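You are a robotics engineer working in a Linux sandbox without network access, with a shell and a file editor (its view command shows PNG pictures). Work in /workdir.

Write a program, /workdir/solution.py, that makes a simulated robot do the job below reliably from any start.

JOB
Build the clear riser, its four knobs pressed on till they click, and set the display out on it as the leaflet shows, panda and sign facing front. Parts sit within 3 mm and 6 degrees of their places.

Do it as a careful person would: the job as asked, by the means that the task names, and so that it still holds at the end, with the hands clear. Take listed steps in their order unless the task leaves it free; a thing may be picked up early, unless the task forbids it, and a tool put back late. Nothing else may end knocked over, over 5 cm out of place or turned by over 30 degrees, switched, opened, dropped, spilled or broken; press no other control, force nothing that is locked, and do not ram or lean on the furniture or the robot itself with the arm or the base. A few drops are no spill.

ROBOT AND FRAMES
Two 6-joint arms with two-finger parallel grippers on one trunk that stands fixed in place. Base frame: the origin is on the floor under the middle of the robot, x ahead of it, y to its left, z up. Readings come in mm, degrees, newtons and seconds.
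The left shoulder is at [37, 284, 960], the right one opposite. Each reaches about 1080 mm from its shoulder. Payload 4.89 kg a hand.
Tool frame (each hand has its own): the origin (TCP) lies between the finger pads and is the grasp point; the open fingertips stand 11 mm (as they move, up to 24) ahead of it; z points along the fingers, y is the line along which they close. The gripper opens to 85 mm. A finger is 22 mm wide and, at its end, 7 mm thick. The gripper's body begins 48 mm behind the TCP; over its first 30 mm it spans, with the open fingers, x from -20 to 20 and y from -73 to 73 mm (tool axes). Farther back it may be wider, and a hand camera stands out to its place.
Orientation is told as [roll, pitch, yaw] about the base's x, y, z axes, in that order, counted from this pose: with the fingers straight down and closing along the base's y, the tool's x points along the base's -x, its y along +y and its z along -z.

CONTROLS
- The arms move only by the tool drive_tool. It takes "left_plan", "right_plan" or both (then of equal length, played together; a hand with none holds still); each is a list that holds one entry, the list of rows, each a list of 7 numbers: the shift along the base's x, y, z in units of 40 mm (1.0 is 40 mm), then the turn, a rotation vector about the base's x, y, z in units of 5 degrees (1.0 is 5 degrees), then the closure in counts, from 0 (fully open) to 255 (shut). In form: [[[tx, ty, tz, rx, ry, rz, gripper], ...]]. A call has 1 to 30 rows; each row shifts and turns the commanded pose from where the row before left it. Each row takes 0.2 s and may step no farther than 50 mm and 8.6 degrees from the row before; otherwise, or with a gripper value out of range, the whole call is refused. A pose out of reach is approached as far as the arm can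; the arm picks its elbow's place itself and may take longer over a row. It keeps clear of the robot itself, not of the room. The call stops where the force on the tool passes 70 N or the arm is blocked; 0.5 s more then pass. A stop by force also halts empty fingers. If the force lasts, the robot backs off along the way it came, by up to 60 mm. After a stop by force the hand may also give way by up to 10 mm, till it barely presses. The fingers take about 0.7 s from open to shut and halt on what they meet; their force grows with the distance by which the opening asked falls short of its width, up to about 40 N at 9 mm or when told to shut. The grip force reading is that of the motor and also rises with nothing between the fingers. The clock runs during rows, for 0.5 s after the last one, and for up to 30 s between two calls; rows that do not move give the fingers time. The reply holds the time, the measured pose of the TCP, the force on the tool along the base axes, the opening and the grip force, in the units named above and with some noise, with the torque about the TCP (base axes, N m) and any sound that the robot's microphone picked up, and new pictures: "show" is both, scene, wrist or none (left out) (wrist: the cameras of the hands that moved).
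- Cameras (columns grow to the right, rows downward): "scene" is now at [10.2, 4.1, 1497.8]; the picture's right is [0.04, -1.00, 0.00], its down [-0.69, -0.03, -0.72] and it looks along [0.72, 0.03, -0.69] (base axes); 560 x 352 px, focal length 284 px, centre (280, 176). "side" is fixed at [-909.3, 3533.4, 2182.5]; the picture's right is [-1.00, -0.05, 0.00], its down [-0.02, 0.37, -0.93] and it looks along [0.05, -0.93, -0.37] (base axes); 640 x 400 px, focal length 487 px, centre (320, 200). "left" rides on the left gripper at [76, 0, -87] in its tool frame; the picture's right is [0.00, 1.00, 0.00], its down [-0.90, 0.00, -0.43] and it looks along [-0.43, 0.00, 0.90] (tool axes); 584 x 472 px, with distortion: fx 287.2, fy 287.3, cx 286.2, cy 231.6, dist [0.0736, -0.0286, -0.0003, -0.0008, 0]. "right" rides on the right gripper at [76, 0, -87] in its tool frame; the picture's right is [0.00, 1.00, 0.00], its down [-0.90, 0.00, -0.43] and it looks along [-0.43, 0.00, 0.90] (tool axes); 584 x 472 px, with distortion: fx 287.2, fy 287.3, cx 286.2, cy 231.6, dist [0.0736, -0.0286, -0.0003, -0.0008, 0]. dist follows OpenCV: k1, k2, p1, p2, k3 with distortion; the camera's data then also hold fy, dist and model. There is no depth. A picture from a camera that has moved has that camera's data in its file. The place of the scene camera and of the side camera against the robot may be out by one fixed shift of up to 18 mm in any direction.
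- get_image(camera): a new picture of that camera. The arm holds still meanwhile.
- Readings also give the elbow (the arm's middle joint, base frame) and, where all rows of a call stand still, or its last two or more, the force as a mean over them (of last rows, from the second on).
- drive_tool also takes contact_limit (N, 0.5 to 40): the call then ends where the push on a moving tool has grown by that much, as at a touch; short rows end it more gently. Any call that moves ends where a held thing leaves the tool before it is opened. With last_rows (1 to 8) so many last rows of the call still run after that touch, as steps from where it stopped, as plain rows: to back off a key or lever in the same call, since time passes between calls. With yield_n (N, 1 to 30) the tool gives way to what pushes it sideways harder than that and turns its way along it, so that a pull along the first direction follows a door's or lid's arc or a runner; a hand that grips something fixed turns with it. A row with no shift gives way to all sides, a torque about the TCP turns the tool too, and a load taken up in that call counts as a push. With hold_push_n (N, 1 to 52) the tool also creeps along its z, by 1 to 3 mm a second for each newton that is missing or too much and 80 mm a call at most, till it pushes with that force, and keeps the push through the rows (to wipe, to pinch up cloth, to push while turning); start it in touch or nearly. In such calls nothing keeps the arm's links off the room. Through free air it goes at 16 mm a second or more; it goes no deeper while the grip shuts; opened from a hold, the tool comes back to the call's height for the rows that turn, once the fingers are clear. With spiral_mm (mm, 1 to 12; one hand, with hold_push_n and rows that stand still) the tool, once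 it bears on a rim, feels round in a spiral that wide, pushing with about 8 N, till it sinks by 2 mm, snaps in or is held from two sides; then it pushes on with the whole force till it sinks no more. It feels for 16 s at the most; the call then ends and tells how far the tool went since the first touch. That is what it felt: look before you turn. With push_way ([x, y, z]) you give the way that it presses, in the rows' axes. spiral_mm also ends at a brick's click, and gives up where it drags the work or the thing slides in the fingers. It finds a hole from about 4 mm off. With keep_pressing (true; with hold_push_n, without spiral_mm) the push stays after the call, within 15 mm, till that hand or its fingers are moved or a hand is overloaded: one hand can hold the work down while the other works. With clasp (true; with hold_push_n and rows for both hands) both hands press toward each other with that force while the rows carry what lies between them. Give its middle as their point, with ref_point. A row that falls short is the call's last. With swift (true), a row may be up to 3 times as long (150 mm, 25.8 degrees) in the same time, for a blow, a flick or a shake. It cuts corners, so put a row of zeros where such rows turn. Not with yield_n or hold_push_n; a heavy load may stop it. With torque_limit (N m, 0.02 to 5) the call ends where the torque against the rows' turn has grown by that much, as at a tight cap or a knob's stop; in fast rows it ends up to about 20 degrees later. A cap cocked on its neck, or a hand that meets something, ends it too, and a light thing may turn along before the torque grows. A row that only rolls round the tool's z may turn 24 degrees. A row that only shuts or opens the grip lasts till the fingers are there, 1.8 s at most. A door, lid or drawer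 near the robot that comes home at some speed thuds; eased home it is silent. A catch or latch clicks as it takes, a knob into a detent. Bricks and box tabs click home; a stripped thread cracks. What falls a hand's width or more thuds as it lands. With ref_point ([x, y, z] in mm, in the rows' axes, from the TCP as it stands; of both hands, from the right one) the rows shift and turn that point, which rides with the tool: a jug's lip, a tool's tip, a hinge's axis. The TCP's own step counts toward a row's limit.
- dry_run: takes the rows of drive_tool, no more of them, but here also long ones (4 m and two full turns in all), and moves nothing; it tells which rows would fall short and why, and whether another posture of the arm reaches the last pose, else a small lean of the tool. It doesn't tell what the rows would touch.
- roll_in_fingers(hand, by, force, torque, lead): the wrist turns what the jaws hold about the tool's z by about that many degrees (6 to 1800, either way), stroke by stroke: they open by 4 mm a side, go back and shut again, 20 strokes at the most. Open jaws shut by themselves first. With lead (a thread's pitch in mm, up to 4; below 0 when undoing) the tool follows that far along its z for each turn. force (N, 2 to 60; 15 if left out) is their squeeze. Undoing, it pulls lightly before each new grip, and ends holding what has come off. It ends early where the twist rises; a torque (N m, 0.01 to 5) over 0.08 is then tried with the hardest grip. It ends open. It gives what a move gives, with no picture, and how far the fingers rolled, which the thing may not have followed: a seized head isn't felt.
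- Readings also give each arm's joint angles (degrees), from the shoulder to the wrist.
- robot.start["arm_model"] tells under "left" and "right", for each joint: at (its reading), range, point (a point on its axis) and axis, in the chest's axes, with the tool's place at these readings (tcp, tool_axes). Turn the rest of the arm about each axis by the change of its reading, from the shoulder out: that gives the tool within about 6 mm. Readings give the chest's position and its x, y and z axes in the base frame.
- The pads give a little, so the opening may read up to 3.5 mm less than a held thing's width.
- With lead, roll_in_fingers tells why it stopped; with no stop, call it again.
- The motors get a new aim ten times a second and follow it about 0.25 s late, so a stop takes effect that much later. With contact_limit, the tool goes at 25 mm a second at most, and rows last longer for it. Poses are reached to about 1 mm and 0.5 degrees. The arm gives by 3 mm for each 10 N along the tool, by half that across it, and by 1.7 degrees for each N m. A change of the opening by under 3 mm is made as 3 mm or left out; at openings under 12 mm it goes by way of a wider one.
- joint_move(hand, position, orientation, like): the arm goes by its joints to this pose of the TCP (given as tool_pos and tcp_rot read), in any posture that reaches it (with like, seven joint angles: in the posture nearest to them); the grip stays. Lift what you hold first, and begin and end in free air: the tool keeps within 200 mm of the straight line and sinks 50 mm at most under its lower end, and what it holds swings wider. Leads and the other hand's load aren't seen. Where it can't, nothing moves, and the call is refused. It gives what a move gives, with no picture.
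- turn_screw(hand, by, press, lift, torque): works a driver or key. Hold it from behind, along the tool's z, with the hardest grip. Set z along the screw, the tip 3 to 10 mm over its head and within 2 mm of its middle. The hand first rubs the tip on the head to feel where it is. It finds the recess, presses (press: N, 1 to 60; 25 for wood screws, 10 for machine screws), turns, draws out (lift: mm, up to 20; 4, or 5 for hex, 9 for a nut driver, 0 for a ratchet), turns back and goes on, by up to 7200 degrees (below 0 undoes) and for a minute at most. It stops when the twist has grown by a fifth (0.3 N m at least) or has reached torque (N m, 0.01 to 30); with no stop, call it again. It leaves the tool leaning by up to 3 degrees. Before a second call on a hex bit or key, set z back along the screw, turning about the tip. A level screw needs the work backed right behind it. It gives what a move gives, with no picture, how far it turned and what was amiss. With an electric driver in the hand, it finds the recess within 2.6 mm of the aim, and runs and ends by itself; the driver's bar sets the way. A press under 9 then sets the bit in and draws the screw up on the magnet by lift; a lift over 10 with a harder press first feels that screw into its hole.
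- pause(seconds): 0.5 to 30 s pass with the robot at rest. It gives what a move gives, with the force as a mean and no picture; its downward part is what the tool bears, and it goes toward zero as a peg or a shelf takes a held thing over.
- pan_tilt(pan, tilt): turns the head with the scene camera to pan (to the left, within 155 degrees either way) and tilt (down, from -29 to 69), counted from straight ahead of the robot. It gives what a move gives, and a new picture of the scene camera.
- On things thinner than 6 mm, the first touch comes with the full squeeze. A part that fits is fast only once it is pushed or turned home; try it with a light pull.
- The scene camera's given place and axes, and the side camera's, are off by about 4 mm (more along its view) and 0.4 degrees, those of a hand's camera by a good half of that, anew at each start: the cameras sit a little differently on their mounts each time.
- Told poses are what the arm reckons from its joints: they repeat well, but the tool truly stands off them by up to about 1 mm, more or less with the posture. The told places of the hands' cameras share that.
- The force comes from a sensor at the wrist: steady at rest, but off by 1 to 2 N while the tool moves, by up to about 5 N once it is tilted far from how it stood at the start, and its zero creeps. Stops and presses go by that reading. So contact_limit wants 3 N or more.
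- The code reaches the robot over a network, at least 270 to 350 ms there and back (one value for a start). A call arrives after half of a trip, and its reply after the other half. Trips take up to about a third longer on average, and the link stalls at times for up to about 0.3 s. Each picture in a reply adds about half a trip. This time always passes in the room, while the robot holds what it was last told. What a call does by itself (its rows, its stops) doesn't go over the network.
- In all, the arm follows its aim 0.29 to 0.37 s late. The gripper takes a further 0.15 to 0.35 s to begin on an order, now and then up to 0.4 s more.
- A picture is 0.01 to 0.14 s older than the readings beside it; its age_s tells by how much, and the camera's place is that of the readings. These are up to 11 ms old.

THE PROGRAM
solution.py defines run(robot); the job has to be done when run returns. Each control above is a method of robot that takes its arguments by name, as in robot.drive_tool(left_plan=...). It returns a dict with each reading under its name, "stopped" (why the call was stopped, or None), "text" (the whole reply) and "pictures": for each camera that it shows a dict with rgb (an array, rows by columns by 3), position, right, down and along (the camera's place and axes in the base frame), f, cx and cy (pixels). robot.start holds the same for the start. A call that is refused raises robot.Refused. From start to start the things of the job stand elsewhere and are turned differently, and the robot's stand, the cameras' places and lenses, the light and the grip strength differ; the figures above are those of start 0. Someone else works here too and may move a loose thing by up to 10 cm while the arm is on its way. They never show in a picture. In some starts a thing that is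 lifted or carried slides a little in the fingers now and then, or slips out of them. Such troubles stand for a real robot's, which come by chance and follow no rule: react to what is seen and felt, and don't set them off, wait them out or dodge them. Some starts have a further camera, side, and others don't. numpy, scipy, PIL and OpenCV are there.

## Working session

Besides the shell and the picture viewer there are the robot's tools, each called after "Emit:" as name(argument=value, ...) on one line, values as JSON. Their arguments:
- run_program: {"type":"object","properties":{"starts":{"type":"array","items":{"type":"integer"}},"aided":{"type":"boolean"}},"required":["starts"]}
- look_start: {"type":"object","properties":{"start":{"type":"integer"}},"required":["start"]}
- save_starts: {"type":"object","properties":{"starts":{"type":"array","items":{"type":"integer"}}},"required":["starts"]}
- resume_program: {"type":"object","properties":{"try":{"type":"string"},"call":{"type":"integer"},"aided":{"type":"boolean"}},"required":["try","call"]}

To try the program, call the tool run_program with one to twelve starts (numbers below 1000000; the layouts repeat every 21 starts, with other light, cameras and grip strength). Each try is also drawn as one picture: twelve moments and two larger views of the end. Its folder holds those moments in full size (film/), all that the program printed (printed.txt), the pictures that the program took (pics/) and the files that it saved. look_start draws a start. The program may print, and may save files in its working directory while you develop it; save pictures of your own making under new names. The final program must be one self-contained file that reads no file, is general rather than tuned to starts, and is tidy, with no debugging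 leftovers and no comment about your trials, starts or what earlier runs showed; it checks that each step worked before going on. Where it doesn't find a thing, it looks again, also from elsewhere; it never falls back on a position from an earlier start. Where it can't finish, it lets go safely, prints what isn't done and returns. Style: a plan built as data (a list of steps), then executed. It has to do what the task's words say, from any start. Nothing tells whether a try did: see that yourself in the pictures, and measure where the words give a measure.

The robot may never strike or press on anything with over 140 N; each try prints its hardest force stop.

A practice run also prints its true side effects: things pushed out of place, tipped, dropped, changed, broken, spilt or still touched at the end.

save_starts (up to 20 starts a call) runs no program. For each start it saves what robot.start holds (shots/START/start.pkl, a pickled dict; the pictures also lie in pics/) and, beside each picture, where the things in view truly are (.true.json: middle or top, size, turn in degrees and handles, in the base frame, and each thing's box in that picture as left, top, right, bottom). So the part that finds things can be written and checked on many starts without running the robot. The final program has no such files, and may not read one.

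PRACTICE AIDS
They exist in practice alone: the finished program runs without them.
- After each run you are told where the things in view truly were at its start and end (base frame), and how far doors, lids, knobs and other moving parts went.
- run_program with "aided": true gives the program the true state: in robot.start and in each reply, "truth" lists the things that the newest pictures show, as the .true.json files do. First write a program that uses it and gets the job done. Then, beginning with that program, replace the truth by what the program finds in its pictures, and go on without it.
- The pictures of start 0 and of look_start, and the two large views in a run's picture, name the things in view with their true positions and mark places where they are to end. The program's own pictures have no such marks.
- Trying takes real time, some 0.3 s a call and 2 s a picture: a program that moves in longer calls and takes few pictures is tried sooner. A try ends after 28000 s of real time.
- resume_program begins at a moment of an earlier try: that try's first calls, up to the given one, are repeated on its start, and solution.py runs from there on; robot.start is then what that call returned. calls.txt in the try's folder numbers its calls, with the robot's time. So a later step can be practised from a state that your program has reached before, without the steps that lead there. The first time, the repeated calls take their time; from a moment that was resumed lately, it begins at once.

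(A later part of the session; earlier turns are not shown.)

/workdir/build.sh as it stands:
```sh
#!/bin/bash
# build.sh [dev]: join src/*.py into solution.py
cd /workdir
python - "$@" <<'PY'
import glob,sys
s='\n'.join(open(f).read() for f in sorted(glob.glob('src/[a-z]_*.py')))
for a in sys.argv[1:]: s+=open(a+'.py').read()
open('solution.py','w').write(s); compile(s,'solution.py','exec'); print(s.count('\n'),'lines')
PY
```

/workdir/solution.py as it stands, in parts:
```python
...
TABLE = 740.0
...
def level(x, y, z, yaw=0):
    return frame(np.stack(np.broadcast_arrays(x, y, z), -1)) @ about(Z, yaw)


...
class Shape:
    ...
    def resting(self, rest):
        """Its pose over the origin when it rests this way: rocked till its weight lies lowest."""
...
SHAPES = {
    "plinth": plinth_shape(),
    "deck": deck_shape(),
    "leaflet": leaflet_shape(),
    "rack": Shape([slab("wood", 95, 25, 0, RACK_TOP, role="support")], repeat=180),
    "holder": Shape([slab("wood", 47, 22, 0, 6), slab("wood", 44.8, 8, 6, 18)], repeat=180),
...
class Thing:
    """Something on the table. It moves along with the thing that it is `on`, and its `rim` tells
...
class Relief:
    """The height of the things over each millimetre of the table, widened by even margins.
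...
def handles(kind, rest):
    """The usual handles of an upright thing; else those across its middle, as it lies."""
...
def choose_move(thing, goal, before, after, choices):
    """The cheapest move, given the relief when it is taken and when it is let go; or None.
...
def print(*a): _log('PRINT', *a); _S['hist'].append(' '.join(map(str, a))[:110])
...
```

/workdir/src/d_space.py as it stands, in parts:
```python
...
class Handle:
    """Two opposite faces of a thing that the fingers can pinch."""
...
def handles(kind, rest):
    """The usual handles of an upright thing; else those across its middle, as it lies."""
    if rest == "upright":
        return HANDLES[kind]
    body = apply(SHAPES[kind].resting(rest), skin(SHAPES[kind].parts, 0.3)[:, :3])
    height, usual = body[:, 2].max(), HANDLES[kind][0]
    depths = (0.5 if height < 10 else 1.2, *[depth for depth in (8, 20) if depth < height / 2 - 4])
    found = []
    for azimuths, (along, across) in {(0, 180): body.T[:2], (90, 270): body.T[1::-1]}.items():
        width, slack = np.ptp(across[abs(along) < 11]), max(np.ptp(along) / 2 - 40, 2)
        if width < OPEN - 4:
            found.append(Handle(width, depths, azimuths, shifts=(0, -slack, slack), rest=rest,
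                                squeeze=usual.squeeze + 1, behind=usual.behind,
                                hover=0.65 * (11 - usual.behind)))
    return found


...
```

```bash
cd /workdir && sed -n 1,480p src/g_job.py
```

```text
# ------------------------------------------------------------------------------------- the job

OVERVIEW = {1: [(620, 480, 0), (830, 420, -8), (700, 150, -3)],
            -1: [(720, -450, -3), (830, -200, -8), (620, -80, 0)]}
# Where along the deck the camera looks, from how far, and the tool's yaw and pitch.
CALIBRATION = [(110, 260, -70, 0), (110, 185, -40, 8), (-80, 185, -40, -8), (-80, 260, 20, 0),
               (-80, 185, 70, 8), (110, 185, 70, -8), (110, 260, 130, 0), (20, 200, 140, -12)]
HIGH = TABLE + 170                              # the fingers pass over any loose thing from here
TINS = [f"{colour} tin" for colour in SOCKETS]
PEGS = ["post", *TINS]                          # these can stick in their holes
# The directions from which a hand may reach in under the deck, and from how far.
SLANTS, REACH_IN = (about(Z, np.arange(60, 301, 15)) @ about(Y, 55))[:, :3, 2], 120
# Aims at a hole and then, in two rings, around it.
FEELERS = [radius * about(Z, angle)[:3, 0] for radius, count in ((0, 1), (1.4, 6), (2.7, 12))
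           for angle in np.arange(count) * 360 / count]


class Job:
    """The robot's skills, and what it knows."""

    def __init__(self, robot):
        self.hands = {1: Hand(robot, "left", 1), -1: Hand(robot, "right", -1)}
        self.scene, self.first_views = Scene(), []
        self.placed, self.clicked = {}, set()

    # ---- moving about

    def travel(self, hand, goal, gap=25):
        """Bring the hand, with what it holds, over the goal and clear of everything."""
        hand.back_out()
        body = np.vstack([gripper_skin(round(opening)) for opening in (hand.opening, hand.asked)])
        if hand.held:
            load = thing_skin(hand.held.shape)
            body = np.vstack([body, np.c_[apply(inverse(hand.grasp), load[:, :3]), load[:, 3]]])
        carried = self.scene.riders(hand.held) if hand.held else []
        relief = Relief([thing for thing in self.scene.things if thing not in carried])
        path = relief.route(hand.side, hand.tool, goal, body, gap)
        hand.go(path[:2] + path[3::2] + path[-1:], 20 if hand.held else 49)

    def park(self, hand):
        rest = tool_pose((630, 520 * hand.side, 1060), (0, 0, 0))
        if length(place_of(hand.tool) - place_of(rest)) > 10:
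            self.travel(hand, rest)

    def use(self, side):
        """The hand of this side, once the other one is out of its way."""
        self.park(self.hands[-side])
        return self.hands[side]

    def view_from(self, hand, pose):
        self.travel(hand, pose)
        return hand.look()

    def overview(self, side):
        hand = self.use(side)
        return [self.view_from(hand, tool_pose((x, y, 1080), (0, pitch, 0)))
                for x, y, pitch in OVERVIEW[side]]

    def look_around(self, point, distance, pitch, yaws, lean=0):
        """Views of a point from several sides."""
        busy = [side for side, hand in self.hands.items() if hand.held]
        hand = self.use(busy[0] if busy else 1 if point[1] > 0 else -1)
        if not busy:
            hand.asked = OPEN
        poses = [vantage(point, distance, (0, pitch, yaw)) for yaw in yaws]
        return [self.view_from(hand, leaned(hand.side, pose, point, lean)) for pose in poses]

    # ---- finding things

    def survey(self):
        views = self.first_views = []
        for side, hand in self.hands.items():
            views += self.overview(side)
            hand.lens.grey = balance(views[-3:])
        self.scene.sides = ConvexHull(table_outline(views)).equations
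        self.scene.things = [Thing(kind, frame(), lost=True) for kind in INVENTORY]
        for thing in self.scene.things:
            thing.lost = not self.scene.discover(thing, views)

    def list_parts(self):
        """Add the posts, which stand in their rack, and the sign, which stands in its holder."""
        rack, holder = self.scene.one("rack"), self.scene.one("sign in holder")
        front = 0 if holder.pose[0, 1] > 0 else 180
        self.scene.things += [Thing("sign", holder.pose @ level(0, 0, 6, front), holder, 12)]
        self.scene.things += [Thing("post", rack.pose @ level(x, y, 5), rack, 13)
                              for x, y in RACK_HOLES]

    def lookouts(self, last):
        """Ever more views in which to search, each with how far from the last place to do so."""
        if self.scene.inland(last) > -50:
            yield self.look_around(last, 330, -5, (-60, 0, 60)), 220
        yield self.overview(1) + self.overview(-1), np.inf
        for y, x in product((-420, -140, 140, 420), (700, 950)):
            yield self.look_around(np.array([x, y, TABLE]), 330, -10, (-100, 100)), np.inf
        while not any(hand.held for hand in self.hands.values()) and self.tow(last):
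            yield self.look_around(last, 330, -5, (-60, 0, 60)), 220

    def search(self, thing):
        """Look for a lost thing: on the seats that it may still be on, around where it was,
        and then all over the table."""
        before, last, mistaken = thing.pose, thing.centre * (1, 1, 0) + TABLE * Z, []
        for hand in self.hands.values():
            if hand.tool[2, 3] < HIGH:
                self.travel(hand, raised(hand.tool, HIGH - hand.tool[2, 3]))
        for seat in thing.seats:
            near = length(place_of(seat.pose)[:2] - last[:2]) < 100
            if near and (seat.rim or thing.kind not in PORTABLE or thing.kind in FLOORS):
                seat.receive(thing)
                if self.inspect(thing):
                    return
        for views, within in self.lookouts(last):
            for _ in range(3):
                if not self.scene.discover(thing, views, thing.shape.rests, last, within, mistaken):
                    break
                mistaken.append(thing.centre)
                if self.examine(thing):
                    thing.turn_toward(before)
                    return
        raise Failure(f"the {thing.kind} is nowhere to be seen")

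    def inspect(self, thing):
        """Whether close views show the thing on its seat, or aslant in the mouth of it."""
        views = self.look_around(thing.centre, 190 + thing.shape.radius / 2, -15, (-50, 50))
        if thing.on:
            self.see(thing.on, *views)
        if not self.sits(thing, views) and thing.kind in PEGS:
            thing.lost = not self.scene.stuck(thing, views)
        return not thing.lost

    def examine(self, thing):
        """Whether close views from all round show the thing; they tell how it rests."""
        thing.lost, yaws = False, (-120, -40, 40, 120)
        if thing.kind == "post":
            views = self.look_around(thing.centre, 170, 0, yaws, lean=28)
        else:
            distance = min(130 + 2 * thing.shape.radius, 330)
            views = self.look_around(thing.centre, distance, -18, yaws)
        built = self.scene.one("deck").on is thing      # then too little of its colour shows
        thing.lost = not (self.scene.confirm if built else self.scene.identify)(thing, views)
        return not thing.lost

    def sits(self, thing, views):
        """Whether the views show the thing on the seat that it was given."""
        seat = thing.pose
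        thing.lost = not self.scene.confirm(thing, views)
        if thing.rim and thing.kind != "deck":
            thing.pose = seat
        return not thing.lost

    def see(self, thing, *views):
        """Update the pose of a thing that should be in the views."""
        if not self.scene.confirm(thing, views):
            thing.lose()
            raise Setback(f"the {thing.kind} is not where it was")

    def glance(self, hand, thing):
        """Update the pose of what is under the hand, from higher up if too little of it shows."""
        here, view = hand.tool, hand.look()
        if not [self.scene.confirm(body, [view]) for body in thing.stack][-1]:
            view = self.view_from(hand, raised(here, 110))
            self.see(thing.stack[-1], view)
            self.travel(hand, here, 16)
        return view

    def look_about(self, point):
        """Check that the things on the table around a point still stand where they did."""
        views = self.look_around(point, 330, -5, (-60, 0, 60))
        for thing in self.scene.without():
            near = not (thing.on or thing.measured) and length(thing.centre - point) < 170
            if near and not self.scene.confirm(thing, views):
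                thing.lose()

    def look_at_ends(self, thing, hand):
        ends = apply(thing.pose, [(-110, 20, 20), (110, 20, 20)])
        return [self.view_from(hand, vantage(end, 270, (0, -5, 0))) for end in ends]

    def measure(self, side=1):
        """Fix the pose of the plinth, along with all that is set in it."""
        plinth = self.scene.one("plinth")
        views = self.look_at_ends(self.scene.one("deck") if self.scene.one("deck").on else plinth,
                                  self.use(side))
        self.see(plinth, *views)
        plinth.measured = True
        return views

    def calibrate(self, side):
        deck, hand = self.scene.one("deck"), self.use(side)
        middle = deck.centre * (1, 1, 0) + TABLE * Z
        poses = [vantage(middle + side * along * Y, far, (0, pitch, -side * yaw))
                 for along, far, yaw, pitch in CALIBRATION]
        views = [self.view_from(hand, pose) for pose in poses]
        self.scene.sharpen(deck, views, (12, 8, 5))
        if calibrate(deck, views, self.scene.without(deck)) < 1000:
            hand.lens.error = np.zeros(7)
            deck.lose()
            raise Setback("the pictures of the deck disagree")

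    def review(self):
        """Go over the first pictures again, now that the cameras are known better."""
        for view in self.first_views:
            view.correct()
        for thing in self.scene.without(self.scene.one("deck")):
            if thing.on is None:
                self.scene.confirm(thing, self.first_views)

    # ---- taking, carrying and setting down

    def plan(self, thing, goal, start=None, up=Z):
        """The best move of a thing to the goal, from where it is or from another pose."""
        others = self.scene.without(*self.scene.riders(thing))
        if start is not None:
            thing = Thing(thing.kind, start)
        hollow = thing.kind == "plinth"     # the fingers reach into its sockets
        before = Relief(others + self.scene.riders(thing)[hollow:], up)
        return choose_move(thing, goal, before, Relief(others), handles(thing.kind, thing.rest))

    def take(self, thing, move):
        hand = self.use(move.side)
        hand.asked, planned = move.opening, thing.pose
        seen, aslant = thing.stack[-1], move.up[2] < 1
        outside = frame(REACH_IN * aslant * move.up)
        self.travel(hand, outside @ planned @ move.grasp)
        if seen.kind != "post" and not aslant:      # else it hardly shows from here
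            self.glance(hand, thing)
        if not close(thing.pose, planned, 12):
            if thing.loose:                 # it may also have been tipped over
                self.examine(thing)
            raise Setback(f"the {thing.kind} has moved")
        grip = thing.pose @ move.grasp
        thing.misses += 1
        if hand.lower(outside @ grip, limit=6) > 2.5 or aslant and hand.reach_in(grip) > 4:
            self.look_about(thing.centre)
            thing.lose()
            raise Setback(f"the fingers met something above the {thing.kind}")
        hand.move_fingers(move.handle.width - move.handle.squeeze)
        if abs(hand.opening - move.handle.width) > min(move.handle.squeeze - 1.3, 3.5):
            hand.move_fingers(move.opening)
            self.travel(hand, hand.tool)
            thing.lose()
            raise Setback(f"the fingers did not close on the {thing.kind} as they should")
        miss = inverse(grip) @ hand.tool
        hand.grasp = move.grasp @ frame(place_of(miss) * (1, 0, 1))
        hand.held, hand.handle, hand.tries = thing, move.handle, 0
        if seen.kind == "sign in holder":
            seen.kind = "holder"
        thing.seats = [thing.seat]
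        thing.attach(None)
        thing.rim, thing.measured, thing.misses = 0, False, 0
        return hand

    def release(self, hand):
        hand.held, width = None, hand.opening
        hand.move_fingers(width + hand.handle.gap)
        if hand.opening < width + 2.5:
            hand.move_fingers(width + hand.handle.gap + 4)
        self.travel(hand, hand.tool)

    def insert(self, hand, goal, rim):
        """Lower the held thing into its hole or onto its peg, feeling round for it if need be."""
        def height():
            return hand.tool[2, 3] - (goal @ hand.grasp)[2, 3]

        def sink(offset):
            hand.lower(frame(offset) @ goal @ hand.grasp, rim + 8)
            if height() > 3 and hand.press(8) < 5 and height() > 1:     # it is on its way in
                hand.lower(raised(hand.tool, -height()), rim)
            return height() < 3

        if sink(FEELERS[0]):
            return
        # It has missed, or it has slid down in the fingers: a touch beside the seat tells which.
        beside, width = frame(6 * hand.tool[:3, 1] + rim * Z) @ goal, hand.opening
        for _ in range(2):
            hand.rise(rim + 6)
            if hand.opening < width - 5:    # a post has sunk in, leaving them only its thin end
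                return
            above, slid = height() - rim, max(hand.lower(beside @ hand.grasp, 45), 0)
            if slid < above - 2:            # else it has slid on and was not lifted clear
                break
        hand.grasp = raised(hand.grasp, slid)
        for offset in FEELERS:
            hand.rise(max(rim - height(), 0) + 5)
            if sink(offset):
                return
        raise Setback(f"the {hand.held.kind} does not go down into its place")

    def set_down(self, hand, seat):
        """Bring the held thing to the seat, let go of it there and look at it."""
        thing = self.use(hand.side).held
        if seat.rim or not close(thing.pose, seat.pose, 8):     # else it is only slid into place
            self.travel(hand, seat.pose @ hand.grasp, np.clip(hand.slack() + 5, 18, 52))
            if thing.kind == "deck":
                best_fit(thing, raised(thing.pose, [0, -6, -12, -18]), [hand.look()], [])
                hand.grasp = inverse(thing.pose) @ hand.tool
            elif seat.base:
                self.glance(hand, seat.base)
        hand.clicked = False
        if seat.rim:
            self.insert(hand, seat.pose, seat.rim)
        else:
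            hand.lower(raised(seat.pose @ hand.grasp, hand.handle.hover), 10)
        if hand.clicked:
            self.clicked.add(thing)
        seat.receive(thing)
        self.release(hand)
        if not self.check(hand, thing):
            raise Setback(f"the {thing.kind} is not where it was put")

    def check(self, hand, thing):
        """Whether a thing that the hand has just let go of is where it should be."""
        if thing.on is None:
            return self.examine(thing)
        if thing.kind == "deck":
            seat, views = thing.seat, self.look_at_ends(thing, hand)
            thing.lost = not best_fit(thing, raised(thing.pose, [0, 6, 12]), views, [])
            if seat.holds(thing):
                seat.receive(thing)
        elif thing.kind == "sign":
            view = self.view_from(hand, vantage(thing.centre, 190, (0, -20, 0)))
            if self.sits(thing, [view]):
                read_sign(thing, view)
        else:
            self.sits(thing, [self.glance(hand, thing.on)])
        return not thing.lost

    def deliver(self, hand):
        """Set the held thing down: on its goal or, after two tries, back where it came from;
        failing that too, on whatever is under it."""
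        thing, choice = hand.held, hand.tries // 2
        hand.tries += 1
        if choice < len(thing.seats):
            self.set_down(hand, thing.seats[choice])
            return
        height = apply(thing.pose, thing.shape.points)[:, 2].min() - TABLE
        hand.lower(raised(hand.tool, -height))
        self.release(hand)
        thing.lost = True

    def carry(self, thing, move, seat):
        hand = self.take(thing, move)
        thing.seats.insert(0, Seat(seat.base, seat.place @ move.spin, seat.rim))
        self.deliver(hand)

    def transfer(self, thing, seat):
        """Move the thing to the seat if that can be done at once, else to a spot on the way.
        A thing that has fallen over is first stood up, if it can stand."""
        fallen = thing.rest != "upright" and thing.shape.rests[0] == "upright"
        if thing.kind == "sign" and thing.pose[2, 1] > 0.5:     # face down, it goes in backwards
            seat = Seat(seat.base, seat.place @ about(Z, 180), seat.rim)
        move = None if fallen else self.plan(thing, seat.pose)
        if move and thing.kind == "deck":
            self.measure(move.side)
        if move:
            self.carry(thing, move, seat)
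        elif not (self.relay(thing, None if fallen else seat.pose)
                  or self.fish(thing) or self.rake(thing)):
            self.clear_around(thing)

    def relay(self, thing, goal=None, reserved=(), up=Z):
        """Carry the thing to a free spot on the table, if there is one from which it can get to
        the goal or, without one, onto its feet. Tells whether there was."""
        near = thing.centre if goal is None else place_of(goal)
        spots = list(islice(self.scene.free_spots(thing, near, reserved), 10))
        rests = [rest for rest in thing.shape.rests if rest in ("upright", *LYING)]
        for rest, spot, yaw in product(rests[:1] if thing.rest == "upright" else rests,
                                       spots, (-90, 0, 90, 180)):
            seat = Seat(None, level(*spot, yaw) @ thing.shape.resting(rest))
            move = self.plan(thing, seat.pose, up=up)
            goals = level(*spot, [-90, 0, 90, 180]) if goal is None else [goal]
            if move and any(self.plan(thing, onward, seat.pose) for onward in goals):
                self.carry(thing, move, seat)
                return True
        return False

    # ---- making room

    def clear(self, blockers, room):
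        """Carry one of the blockers out of the room that a thing needs; tells whether it could."""
        return any(self.relay(blocker, reserved=room) for blocker in blockers)

    def fish(self, thing):
        """If the thing has got under the deck, do the next thing toward fetching it out: reach
        in for it aslant, or take out what stands before it. Tells whether anything was done."""
        plinth = self.scene.one("deck").on
        if plinth is None or thing.on is not plinth:
            return False
        costs = [grasp_cost(thing, Relief(self.scene.without(thing), up)) for up in SLANTS]
        if np.isfinite(min(costs)) and self.relay(thing, up=SLANTS[np.argmin(costs)]):
            return True
        gaps = {other: length(other.centre - thing.centre) for other in self.scene.without(thing)
                if other.on is plinth and other.kind in ("sign", *TINS)}
        near = [other for other in sorted(gaps, key=gaps.get) if gaps[other] < 120]
        return self.clear(near, [Thing("plinth", plinth.pose @ level(0, -150, 0))])

    def rake(self, thing):
        """If the thing is a post that has rolled beyond reach, set the shut fingertips down behind
        it and draw it nearer. Tells whether that was done."""
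        if thing.kind != "post" or thing.on:
            return False
        relief, (x, y, _) = Relief(self.scene.without(thing)), thing.pose[:3, 2]
        spot = level(*thing.centre[:2], TABLE, np.degrees(np.arctan2(y, x)) % 180)
        poses = spot @ level(0, np.arange(-20, 200, 10), 0) @ thing.shape.resting(RAKE.rest)
        room = np.minimum.accumulate(relief.room(apply(poses[2:], thing.shape.points)).min(-1))
        costs = [grasp_cost(Thing("post", pose), relief) + index / 3
                 for index, pose in enumerate(poses[2:][room > 8])]
        if not np.isfinite(costs[1:]).any():
            return False
        near = 3 + np.argmin(costs[1:])
        move = choose_move(Thing("post", poses[0]), poses[near - 1], relief, relief, [RAKE])
        if move is None:
            return False
        hand = self.use(move.side)
        hand.asked = 0
        self.travel(hand, poses[0] @ move.grasp)
        if hand.lower(poses[0] @ move.grasp, 16) < 4:
            hand.play(hand.rows([poses[near - 1] @ move.grasp], 2), contact_limit=8)
            thing.pose = poses[near]
        self.travel(hand, hand.tool)
        thing.lose()                        # it may have rolled on
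        return True

    def clear_around(self, thing):
        """Make room for the fingers: move the nearest loose thing, the riser, or this thing."""
        gaps = {other: length(other.centre - thing.centre) - other.shape.radius - thing.shape.radius
                for other in self.scene.without(thing) if other.loose}
        near = [other for other in sorted(gaps, key=gaps.get) if gaps[other] < 45]
        shifts = np.linspace(-1, 1, 7) * (thing.shape.radius + 30)
        around = level(*grid(shifts, shifts, 0)) @ thing.pose
        if self.clear(near, [Thing(thing.kind, pose) for pose in around]):
            return
        if thing.on is None and self.tow(thing.centre):
            return
        way = self.scene.way_out(thing)
        if way is None:
            raise Failure(f"there is no way to get at the {thing.kind}")
        self.draw(thing, 18 * way)
        self.examine(thing)

    def tow(self, point):
        """If the point is close behind the riser, do the next thing toward sliding that forward:
        take out a tin from beside its handle, or slide it. Tells whether anything was done."""
        plinth = self.scene.one("plinth")
        aside, behind, _ = apply(inverse(plinth.pose), [point])[0]
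        spare = self.scene.inland(place_of(plinth.pose) * X) - 120
        if not (self.scene.one("deck").on and spare > 30 and abs(aside) < 290 and 0 < behind < 250):
            return False
        goals = plinth.pose @ level(0, [-spare], 0)
        tins = [tin for tin in map(self.scene.one, ("orange tin", "blue tin")) if tin.on is plinth]
        if tins:
            return self.clear(tins, [Thing("plinth", goals[0])])
        self.slide(plinth, goals, np.zeros(1))
        self.measure()
        return True

    def draw(self, thing, shift):
        hand = self.touch(thing)
        hand.drag(shift)
        thing.pose = frame(shift) @ thing.pose
        self.travel(hand, hand.tool)

    def touch(self, thing):
        """Set the shut fingertips of a hand on top of the thing."""
        relief = Relief(self.scene.without(thing))
        move = choose_move(thing, thing.pose, relief, relief, [top_of(thing.kind, thing.rest)])
        if move is None:
            raise Failure(f"there is no way to reach the {thing.kind}")
        hand = self.use(move.side)
        hand.asked, hand.clicked = 0, False
        self.travel(hand, thing.pose @ move.grasp)
        if thing.rim:
            self.glance(hand, thing.on)
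        if abs(hand.lower(raised(thing.pose @ move.grasp, -8), 16) - 8) > (4 if thing.rim else 7.5):
            thing.lose()
            raise Setback(f"the fingertips do not bear on the {thing.kind}")
        return hand

    def slide(self, thing, goals, costs):
        """Drag the thing over the table to the cheapest goal, or clear one thing from its way."""
        share = np.linspace(0, 1, 25)
```

```bash
cd /workdir && sed -n 480,690p src/g_job.py; cat src/e_hands.py
```

```text
        share = np.linspace(0, 1, 25)
        index, bulge_x, bulge_y = grid(range(len(goals)), (0, -40, 40), (0, -50, 50, -100, 100))
        places = np.linspace(place_of(thing.pose), place_of(goals[index]), 25, axis=1)
        places += np.c_[bulge_x, bulge_y, 0 * index][:, None] * np.sin(np.pi * share)[:, None]
        yaws = yaw_of(thing.pose) + np.outer(wrap(yaw_of(goals[index]) - yaw_of(thing.pose)), share)
        paths = frame(places) @ about(Z, yaws)
        others, blocked = self.scene.in_the_way(thing, paths[:, 2:], 7)
        movable = np.array([other.loose for other in others])
        cost = costs[index] + np.hypot(bulge_x, bulge_y) / 60 + blocked @ np.where(movable, 3, 100)
        cost += 0.7 * self.scene.in_the_way(thing, paths[:, -1:], 25)[1].sum(1)
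        best = cost.argmin()
        path, blockers = paths[best], list(compress(others, blocked[best] & movable))
        if blocked[best].any():
            room = [Thing(thing.kind, pose) for pose in path[::3]]
            if (blocked[best] & ~movable).any() or not self.clear(blockers, room):
                raise Failure(f"there is no room to slide the {thing.kind}")
            return
        move = self.plan(thing, path[-1])
        if move is None:
            raise Failure(f"there is no way to take the {thing.kind}")
        hand = self.take(thing, move)
        thing.seats = []
        drift = place_of(thing.pose) - place_of(path[0])
        hand.go(frame(np.outer(1 - share, drift))[1:] @ path[1:] @ hand.grasp, 12)
        self.release(hand)
        thing.pose = level(*thing.pose[:2, 3], TABLE, yaw_of(thing.pose))
        self.see(thing, self.view_from(hand, raised(hand.tool, 70)))

    # ---- the steps; those that return False have done a part of their work and are called again

    def park_deck(self):
        deck = self.scene.one("deck")
        yaw = -90 if deck.pose[0, 1] > 0 else 90
        spare = self.scene.inland(place_of(deck.pose) * X) - (30 if yaw < 0 else 42)
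        if abs(spare) < 6 and abs(yaw_of(deck.pose) - yaw) < 2.5:
            return True
        sideways = np.arange(-60, 61, 20)
        self.slide(deck, level(deck.pose[0, 3] - spare, deck.pose[1, 3] + sideways, TABLE, yaw),
                   abs(sideways) / 40)
        return False

    def draw_plinth(self):
        plinth, deck = self.scene.one("plinth"), self.scene.one("deck")
        x = deck.pose[0, 3] + (182 if deck.pose[0, 1] > 0 else 165)
        ys = np.arange(-60, 141, 10)
        self.slide(plinth, level(x, ys, TABLE, -90), ((ys - 55) / 55) ** 2)
        return bool(abs(plinth.pose[0, 3] - x) < 10 and abs(yaw_of(plinth.pose) + 90) < 5)

    def look_ahead(self, steps):
        """Bring forward any part that those set up before it would keep the hands from."""
        standing = [self.scene.one(kind) for kind in ("plinth", "rack", "leaflet")]
        now = Relief(standing)
        for kind, base, place, _ in (step.details for step in steps):
            then = Relief(standing)
            for thing in self.scene.all(kind):
                if thing.loose and grasp_cost(thing, then) > grasp_cost(thing, now) + 12:
                    if not self.relay(thing, reserved=[thing, *standing]):
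                        self.clear_around(thing)
                    return False
            under = next(thing for thing in standing if thing.kind == base)
            standing.append(Thing(kind, under.pose @ level(*place)))
        return True

    def put(self, kind, base, place, rim):
        seat = Seat(self.scene.one(base), level(*place), rim)
        taken = [thing for key, thing in self.placed.items() if key != (kind, place)]
        thing = min((thing for thing in self.scene.all(kind) if thing not in taken),
                    key=lambda thing: length(thing.centre - place_of(seat.pose)))
        if seat.holds(thing):
            self.placed[kind, place], thing.measured = thing, True
            return True
        miss = place_of(seat.pose) - place_of(thing.pose)
        if thing.on is seat.base and thing.rest == "upright" and kind == "truffle":
            thing.misses += 1           # the dish leaves no room to take hold of it again
            self.draw(thing, miss)
            self.inspect(thing)
        else:
            self.transfer(thing, seat)
        return False

    def press_knob(self, kind, base, place, rim):
        if not self.put(kind, base, place, rim):
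            return False
        knob = self.placed[kind, place]
        if knob in self.clicked:
            return True
        hand = self.touch(knob)
        for force in (20, 35, 50):
            reached = hand.press(force, 2)
            if hand.clicked:
                break
        self.travel(hand, hand.tool)
        if not hand.clicked and reached < 46:
            raise Setback("the knob has not clicked")
        return True

    def check_posts(self, steps):
        """Look at the posts again, for a jolt may unseat one, and put right any that need it."""
        if not all(self.inspect(post) for post in self.scene.all("post")):
            raise Setback("a post has left its hole")
        return all(step.action(self, *step.details) for step in steps)

    def look_over(self, steps):
        """Look at everything on the deck again, and go through these steps once more."""
        views = self.measure(1 if self.hands[1].tool[1, 3] < 400 else -1)
        for thing in self.scene.riders(self.scene.one("deck"))[1:]:
            self.see(thing, *views)
        return all(step.action(self, *step.details) for step in steps)

    def finish(self):
        for hand in self.hands.values():
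            self.park(hand)

    # ---- keeping at it

    def recover(self):
        """Find again what is lost, and set down what is still held."""
        for thing in self.scene.things:
            if thing.lost:
                self.search(thing)
        for hand in self.hands.values():
            if hand.held:
                self.deliver(hand)

    def attempt(self, step):
        for _ in range(30):
            try:
                self.recover()
                if step.action(self, *step.details) is not False:
                    return
            except Setback as setback:
                print(f"{step.title}: {setback}; trying again")
        raise Failure("too many attempts")

    def give_up(self):
        """Put back what is held and move the hands clear."""
        for hand in self.hands.values():
            hand.tries = max(hand.tries, 2)
            while hand.held and hand.tries < 8:
                with suppress(Setback, Failure):
                    self.deliver(hand)
        with suppress(Setback, Failure):
            self.finish()


@dataclass(frozen=True)
class Step:
    title: str
    action: object
    details: tuple = ()


def put(title, kind, base, at, height, rim=0):
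    return Step(title, Job.put, (kind, base, (*at, height), rim))


POST_FOOT = 7
LOOSE_KNOB = POST_FOOT + SHOULDER + DECK_TOP + 1.4
POSTS = [put(f"stand post {n} in the plinth", "post", "plinth", at, POST_FOOT, rim=13)
         for n, at in enumerate(POST_HOLES, 1)]
FRONT_ROW = [
    put("stand the sign in its slot", "sign", "plinth", SLOT, PLINTH_TOP, rim=12),
    *[put(f"set the {colour} tin in its socket", f"{colour} tin", "plinth", at, 6, rim=14)
      for colour, at in SOCKETS.items()],
]
DECK = put("lay the deck on the posts", "deck", "plinth", (0, 35.5), POST_FOOT + SHOULDER, rim=15)
KNOBS = [put(f"set knob {n} on its post", "knob", "plinth", at, LOOSE_KNOB, rim=8.5)
         for n, at in enumerate(POST_HOLES, 1)]
DISPLAY = [
    *[put(f"set the {kind} on its mark", kind, "deck", MARKS[kind], DECK_TOP)
      for kind in ("green tub", "red tub", "dish", "panda")],
    *[put(f"lay truffle {n} in the dish", "truffle", "dish", (0, y), DISH_FLOOR)
      for n, y in enumerate((0, 29, -29), 1)],
]
PLAN = [
    Step("find the parts", Job.survey),
    Step("count the posts and the sign", Job.list_parts),
    Step("calibrate the right camera", Job.calibrate, (-1,)),
    Step("calibrate the left camera", Job.calibrate, (1,)),
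    Step("place the parts more exactly", Job.review),
    Step("slide the deck to the table's edge", Job.park_deck),
    Step("draw the plinth within reach", Job.draw_plinth),
    Step("bring forward what the riser would shut off", Job.look_ahead,
         (POSTS + FRONT_ROW + [DECK] + KNOBS + DISPLAY,)),
    Step("measure the plinth", Job.measure),
    *POSTS,
    *FRONT_ROW,
    Step("check that the posts stand straight", Job.check_posts, (POSTS,)),
    DECK,
    *KNOBS,
    *[Step(f"press knob {n} till it clicks", Job.press_knob, step.details)
      for n, step in enumerate(KNOBS, 1)],
    Step("measure the riser", Job.measure),
    *DISPLAY,
    Step("look the display over", Job.look_over, (FRONT_ROW + DISPLAY,)),
    Step("move the hands clear", Job.finish),
]


def run(robot):
    job = Job(robot)
    for index, step in enumerate(PLAN):
        try:
            job.attempt(step)
        except Failure as failure:
            job.give_up()
            print(f"Stopped: {failure}. Not done:", "; ".join(step.title for step in PLAN[index:]))
            return
    print("The riser is built and the display is set out.")

# --------------------------------------------------------------------------------------- hands

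class Hand:
    """One arm with its gripper and its camera."""

    def __init__(self, robot, name, side):
        self.robot, self.name, self.side = robot, name, side
        self.lens, self.asked, self.clicked, self.knocks = Lens(), OPEN, False, 0
        self.held, self.grasp, self.handle, self.tries = None, None, None, 0
        self.entry = None           # the pose from which it has reached in under something
        self.note(robot.start)

    def note(self, reply):
        self.tool = tool_pose(reply[f"{self.name}_tool_pos"], reply[f"{self.name}_tcp_rot"])
        self.opening = reply[f"{self.name}_grip_width"]
        self.force = np.array(reply[f"{self.name}_contact_force"])
        self.clicked |= "snap" in reply["text"] or "click" in reply["text"]
        if self.held:
            self.held.pose = self.tool @ inverse(self.grasp)

    def play(self, rows, **options):
        """Play rows of six numbers; returns why the robot stopped short, or None."""
        counts = int(np.clip(round((OPEN - self.asked) / 0.335), 0, 255))
        for first in range(0, len(rows), 30):
            plan = [[[*map(float, row), counts] for row in rows[first:first + 30]]]
            reply = self.robot.drive_tool(**{f"{self.name}_plan": plan}, **options)
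            self.note(reply)
            empty = self.opening < self.asked + 1.3 or "left the tool" in (reply["stopped"] or "")
            if self.held and empty:
                thing, self.held = self.held, None
                thing.lost = True
                raise Setback(f"the {thing.kind} slipped out of the fingers")
            if reply["stopped"]:
                return reply["stopped"]
        return None

    def rows(self, poses, strides):
        """The rows that lead through the poses, each leg in strides of at most so many mm."""
        rows, last = [], self.tool
        for pose, stride in zip(poses, np.broadcast_to(strides, len(poses))):
            shift = place_of(pose) - place_of(last)
            turn = Rotation.from_matrix(pose[:3, :3] @ last[:3, :3].T).as_rotvec(degrees=True)
            count = int(np.ceil(max(length(shift) / stride, length(turn) / min(8, stride), 1)))
            rows += [np.r_[shift / 40, turn / 5] / count] * count
            last = pose
        return rows

    def go(self, poses, stride=30):
        """Move through free air."""
        stopped = self.play(self.rows(poses, stride) + [np.zeros(6)])
        self.knocks += bool(stopped)
        if stopped and self.knocks > 2:
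            raise Failure(f"the {self.name} arm keeps running into things")
        if stopped or length(place_of(self.tool) - place_of(poses[-1])) > 12:
            raise Setback(f"the {self.name} arm did not get through ({stopped or 'it fell short'})")

    def lower(self, goal, gently=0, limit=4):
        """Go down to the goal, the last `gently` mm slowly, or till the tool meets something.
        Returns how far above the goal it then stands."""
        height = self.tool[2, 3] - goal[2, 3]
        self.go([within_reach(self.side, raised(goal, height))])
        beyond = 2 if self.held and not self.handle.hover else 0
        legs = [raised(goal, min(height, gently)), raised(goal, -beyond)]
        self.play(self.rows(legs, (5, 1.5)), contact_limit=limit)
        return self.tool[2, 3] - goal[2, 3]

    def reach_in(self, goal):
        """Go aslant to the goal, or till the tool meets something; returns how far short it is."""
        self.entry = self.tool
        self.play(self.rows([goal], 4), contact_limit=6)
        return length(place_of(self.tool) - place_of(goal))

    def back_out(self):
        if self.entry is not None:
            self.go([self.entry], 8)
        self.entry = None

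    def slack(self):
        """How far the held thing could slide down before it left the fingers."""
        tips = apply(self.tool, [fingertip(self.opening) * Z])
        return apply(self.held.pose, self.held.shape.points)[:, 2].max() - tips[0, 2]

    def rise(self, height):
        self.go([raised(self.tool, height)])

    def press(self, force, seconds=1.0):
        """Push straight down with this force, then ease off. Returns the force that was reached."""
        self.play([np.zeros(6)] * round(seconds / 0.2), hold_push_n=force, push_way=[0, 0, -1])
        reached = self.force[2]
        for _ in range(3):
            if self.force[2] > 5:
                self.rise(0.25 * (self.force[2] - 2))
        return reached

    def drag(self, shift):
        """Draw what is under the fingertips along with a light press; it lags a little."""
        rows = self.rows([frame(shift * (1 + 0.7 / length(shift))) @ self.tool], 1.5)
        self.play(rows + [np.zeros(6)] * 2, hold_push_n=5, push_way=[0, 0, -1])

    def move_fingers(self, opening):
        self.asked = float(np.clip(opening, 0, OPEN))
        self.play([np.zeros(6)] * 4)

    def look(self):
        picture = self.robot.get_image(camera=self.name)["pictures"][self.name]
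        return View(picture, self.lens, self.tool, self.opening)


def vantage(point, distance, angles):
    """The tool pose at these angles from which the hand's camera looks at the point."""
    return tool_pose(point, angles) @ frame(np.array([0.43, 0, -0.9]) * distance - (76, 0, -87))
```

```bash
cd /workdir && cp -r src src_066 && python - <<'EOF'
p='src/d_space.py'
s=open(p).read()
old='''            found.append(Handle(width, depths, azimuths, shifts=(0, -slack, slack), rest=rest,
                                squeeze=usual.squeeze + 1, behind=usual.behind,
                                hover=0.65 * (11 - usual.behind)))
'''
new='''            found += [Handle(width, depths, azimuths, shifts=(0, -slack, slack), rest=rest,
                             squeeze=usual.squeeze + 1, behind=usual.behind, hover=hover,
                             cost=hover / 2) for hover in {0, 0.65 * (11 - usual.behind)}]
'''
assert old in s
open(p,'w').write(s.replace(old,new))
EOF
./build.sh && awk 'length>100' solution.py; cat x24.py; cat rs.py; sed -n 1,60p mock.py
```

```text
2275 lines

def _extra(job, robot):
    _S['budget'] = 330
    sc = job.scene
    for p in sc.all('post'):
        if p.lost: p.lost = False; p.pose = level(1058, -152, TABLE, 96) @ p.shape.resting('lying 0')
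    try:
        for t, at in zip(sc.all('truffle'), ((940, -260, 80), (780, -560, 20), (650, -330, -110))):
            def lay(job):
                if t.rest != 'upright': return True
                for yaw in (0, 45, 90, 180):
                    seat = Seat(None, level(*at[:2], TABLE, at[2] + yaw) @ t.shape.resting('lying 0'))
                    m = job.plan(t, seat.pose)
                    if m: job.carry(t, m, seat); return True
                print('cannot lay'); return True
            def stand(job):
                if t.rest == 'upright': return True
                if not job.relay(t): raise Failure('no relay')
                return False
            job.attempt(Step('lay', lay)); job.attempt(Step('stand', stand))
    except Failure as f: print('Stopped', f)
    return True
"""rs.py RUN PICTURE [extra ...]: dev build that restores the job's state of that picture; prints the call to resume at"""
import sys,glob,pickle,base64,os,re
run,n=sys.argv[1],int(sys.argv[2]); f=glob.glob(f'/workdir/runs/{run}/p{n:03d}_*.pkl')[0]
d=pickle.load(open(f,'rb'))
st={k:d.get(k) for k in ('things','sides','held','grasp','step','placed','handle','asked','lenses','clicked')}; st['hand']=f[-5]
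os.system('./build.sh dev')
open('solution.py','a').write('''
import base64 as _b64
_ST = _pk.loads(_b64.b64decode(%r))
def _restore(robot):
    robot.start = robot.pause(seconds=0.5); job = Job(robot); _S['job'] = job; job.scene.sides = _ST['sides']
    T = job.scene.things = [Thing(k, p, lost=l) for k, p, o, r, l, pl in _ST['things']]
    at = lambda i: None if i is None else T[i]
    for t, e in zip(T, _ST['things']):
        t.attach(at(e[2]))
        if e[5]: t.rim, t.measured, t.seats = *e[5][:2], [Seat(at(b), p, r) for b, p, r in e[5][2]]
        elif t.on: t.rim = {'post': 13, 'sign': 12, 'deck': 15, 'knob': 8.5}.get(t.kind, 14 * ('tin' in t.kind))
    for h in job.hands.values():
        h.lens.error, h.lens.grey = _ST['lenses'][h.name[0]]; h.asked = h.opening
        if h.name[0] == _ST['hand'] and _ST['held'] is not None:
            h.held, h.grasp, h.asked, h.handle = T[_ST['held']], _ST['grasp'], _ST['asked'], Handle(**_ST['handle'])
    job.placed = {k: T[i] for k, i in (_ST['placed'] or {}).items()}; job.clicked = {T[i] for i in _ST['clicked'] or []}
    return job
def _extra(job, robot): pass
def _run(robot):
    job = _restore(robot)
    if _extra(job, robot): return
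    for step in PLAN[[s.title for s in PLAN].index(_ST['step']):]:
        try: job.attempt(step)
        except Failure as f: job.give_up(); print('Stopped', f); return
    print('done')
'''%base64.b64encode(pickle.dumps(st)).decode()+''.join(open(a+'.py').read() for a in sys.argv[3:]))
print('resume at call',d['call'],d['step'])
"""mock.py first last [shuffle]: planning-only run of the whole job on surveyed layouts"""
from tv import *
import io,contextlib
def worlds():
    W={L:(None,ks) for L,(tab,ks) in pickle.load(open('worlds.pkl','rb')).items()}
    for d in sorted(glob.glob('runs/01[5-9]_start*')+glob.glob('runs/02*_start*')):
        f=glob.glob(d+'/p023_*.pkl')
        if not f: continue
        s=pickle.load(open(f[0],'rb'))
        if not any(t[0]=='sign in holder' for t in s['things']) or 'calib' not in s['step'] and 'slide' not in s['step'] and 'draw' not in s['step']: continue
        W[int(d.split('start')[1])%21]=(s['sides'],[(t[0],t[1]) for t in s['things'][:19]])
    sides=W[1][0]
    return {L:(w[0] if w[0] is not None else sides,w[1]) for L,w in sorted(W.items())}
class H:
    def __init__(s,side): s.side=side; s.held=None; s.tool=frame()
    def go(s,poses,stride=0): s.tool=poses[-1]; s.held.pose=s.tool@inverse(s.grasp)
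class Mock(Job):
    def __init__(s,sides,ks,rng):
        s.scene=Scene(); s.scene.sides=sides; s.scene.things=[Thing(k,p) for k,p in ks]; s.placed={}; s.clicked=set(); s.hands={1:H(1),-1:H(-1)}; s.log=[]; s.rng=rng; s.victim=None; s.n=0
    def use(s,side): return s.hands[side]
    def measure(s,*a): return []
    def see(s,*a): pass
    def view_from(s,*a): pass
    def release(s,h): h.held=None
    def take(s,t,m):
        if t is s.victim:
            s.victim=None
            if shove(s.scene,t,s.rng,60,90): s.log.append('moved %s'%t.kind); raise Setback('moved')
        if m.cost>22 or t.kind in ("panda","truffle") and m.cost>12: s.log.append('%s c%.0f'%(t.kind,m.cost))
        h=s.hands[m.side]; h.held,h.grasp=t,m.grasp
        if t.on and t.on.kind=='sign in holder': t.on.kind='holder'
        t.attach(None); t.rim=0; return h
    def carry(s,t,m,seat):
        h=s.take(t,m); h.held=None; s.n+=1
        if seat.base is None: s.log.append('%s %s>%s'%(t.kind,t.pose[:2,3].round().astype(int),seat.pose[:2,3].round().astype(int)))
        Seat(seat.base,seat.place@m.spin,seat.rim).receive(t)
    def press_knob(s,kind,base,place,rim):
        k=s.placed['knob',place]; r=Relief(s.scene.without(k))
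        if not choose_move(k,k.pose,r,r,[top_of('knob','upright')]): raise Failure('knob top')
    def check_posts(s,*a): return True
    def examine(s,t): return True
    def draw(s,t,shift): s.log.append('draw '+t.kind); t.pose=frame(shift)@t.pose
def fits(sc,t,gap):
    R=Relief(sc.without(*sc.riders(t))); p=apply(t.pose,thing_skin(t.shape)[:,:3]); c=R.cells(p)
    r=min(length(place_of(t.pose)[:2]-(37,s*284)) for s in (1,-1))
    return (R.heights[gap//2,c[:,0],c[:,1]]==0).all() and sc.inland(p).min()>25 and r<1075
def shove(sc,t,rng,a,b,gap=20):
    p=t.pose
    for _ in range(30):
        ang=rng.random()*6.283; d=rng.uniform(a,b); t.pose=frame((d*np.cos(ang),d*np.sin(ang),0))@p@about(Z,rng.uniform(-180,180)*(a==0))
        if fits(sc,t,gap): return True
    t.pose=p
def play(L,seed):
    rng=np.random.default_rng(seed*100+L); j=Mock(*W[L],rng); j.list_parts()
    small=[t for t in j.scene.things if t.loose or t.kind=='sign in holder']
    if seed:
        for t in small: shove(j.scene,t,rng,0,70,28)
        j.victim=rng.choice([t for t in small if t.loose])
    t0=time.time(); res='ok'
    for st in PLAN[5:-2]:
```

```bash
cd /workdir && cat > t92.py <<'EOF'
import importlib.util, numpy as np
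import sys
spec=importlib.util.spec_from_file_location('sol','solution.py'); S=importlib.util.module_from_spec(spec); sys.modules['sol']=S; spec.loader.exec_module(S)
from sol import *
R=Relief([])
sh=SHAPES['truffle']
print([ (h.width.round(1),h.azimuths,h.hover,h.cost) for h in handles('truffle','lying 0')])
print([ (round(h.width,1),h.azimuths,h.hover,h.cost) for h in handles('post','lying 0')])
for at in ((940,-260,80),(780,-560,20),(650,-330,-110),(800,200,0),(700,300,45)):
    t=Thing('truffle',level(*at[:2],TABLE,at[2])@sh.resting('lying 0'))
    for rest in ('upright','lying 0'):
        out=[]
        for yaw in (-90,0,90,180):
            m=choose_move(t,level(at[0]-50,at[1],TABLE,yaw)@sh.resting(rest),R,R,handles('truffle',t.rest))
            out.append(None if m is None else (round(m.cost,1),round(m.handle.hover,1)))
        print(at,rest,out)
EOF
python t92.py; timeout 500 python mock.py 0 0 1 5 9 2>&1 | tail -8
```

```text
[(np.float64(21.6), (0, 180), 0, 0.0), (np.float64(21.6), (0, 180), 4.55, 2.275), (np.float64(19.6), (90, 270), 0, 0.0), (np.float64(19.6), (90, 270), 4.55, 2.275)]
[(np.float64(15.0), (0, 180), 0, 0.0)]
(940, -260, 80) upright [None, None, None, None]
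(940, -260, 80) lying 0 [(np.float64(1.6), 0), (np.float64(0.7), 0), (np.float64(0.1), 0), (np.float64(0.9), 0)]
(780, -560, 20) upright [(np.float64(17.0), 4.5), (np.float64(17.0), 4.5), (np.float64(17.0), 4.5), (np.float64(17.0), 4.5)]
(780, -560, 20) lying 0 [(np.float64(0.8), 0), (np.float64(0.1), 0), (np.float64(0.5), 0), (np.float64(1.8), 0)]
(650, -330, -110) upright [(np.float64(12.1), 4.5), (np.float64(12.1), 4.5), (np.float64(12.1), 4.5), (np.float64(12.1), 4.5)]
(650, -330, -110) lying 0 [(np.float64(0.1), 0), (np.float64(1.1), 0), (np.float64(1.4), 0), (np.float64(0.6), 0)]
(800, 200, 0) upright [None, None, None, None]
(800, 200, 0) lying 0 [(np.float64(0.8), 0), (np.float64(0.0), 0), (np.float64(0.8), 0), (np.float64(1.7), 0)]
(700, 300, 45) upright [(np.float64(11.8), 4.5), (np.float64(11.8), 4.5), (np.float64(11.8), 4.5), (np.float64(11.8), 4.5)]
(700, 300, 45) lying 0 [(np.float64(1.2), 0), (np.float64(0.3), 0), (np.float64(0.3), 0), (np.float64(1.2), 0)]
1 0 ok 20  26s
5 0 ok 20  22s
9 0 ok 20  23s
```

```bash
cd /workdir && ./build.sh && cp -r src src_067 && cp solution.py solution_067.py && python -m pyflakes solution.py 2>&1 | head; grep -n "open(\|pickle\|imwrite\|TODO\|debug" solution.py
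```

```text
2275 lines
python3.13: No module named pyflakes
```

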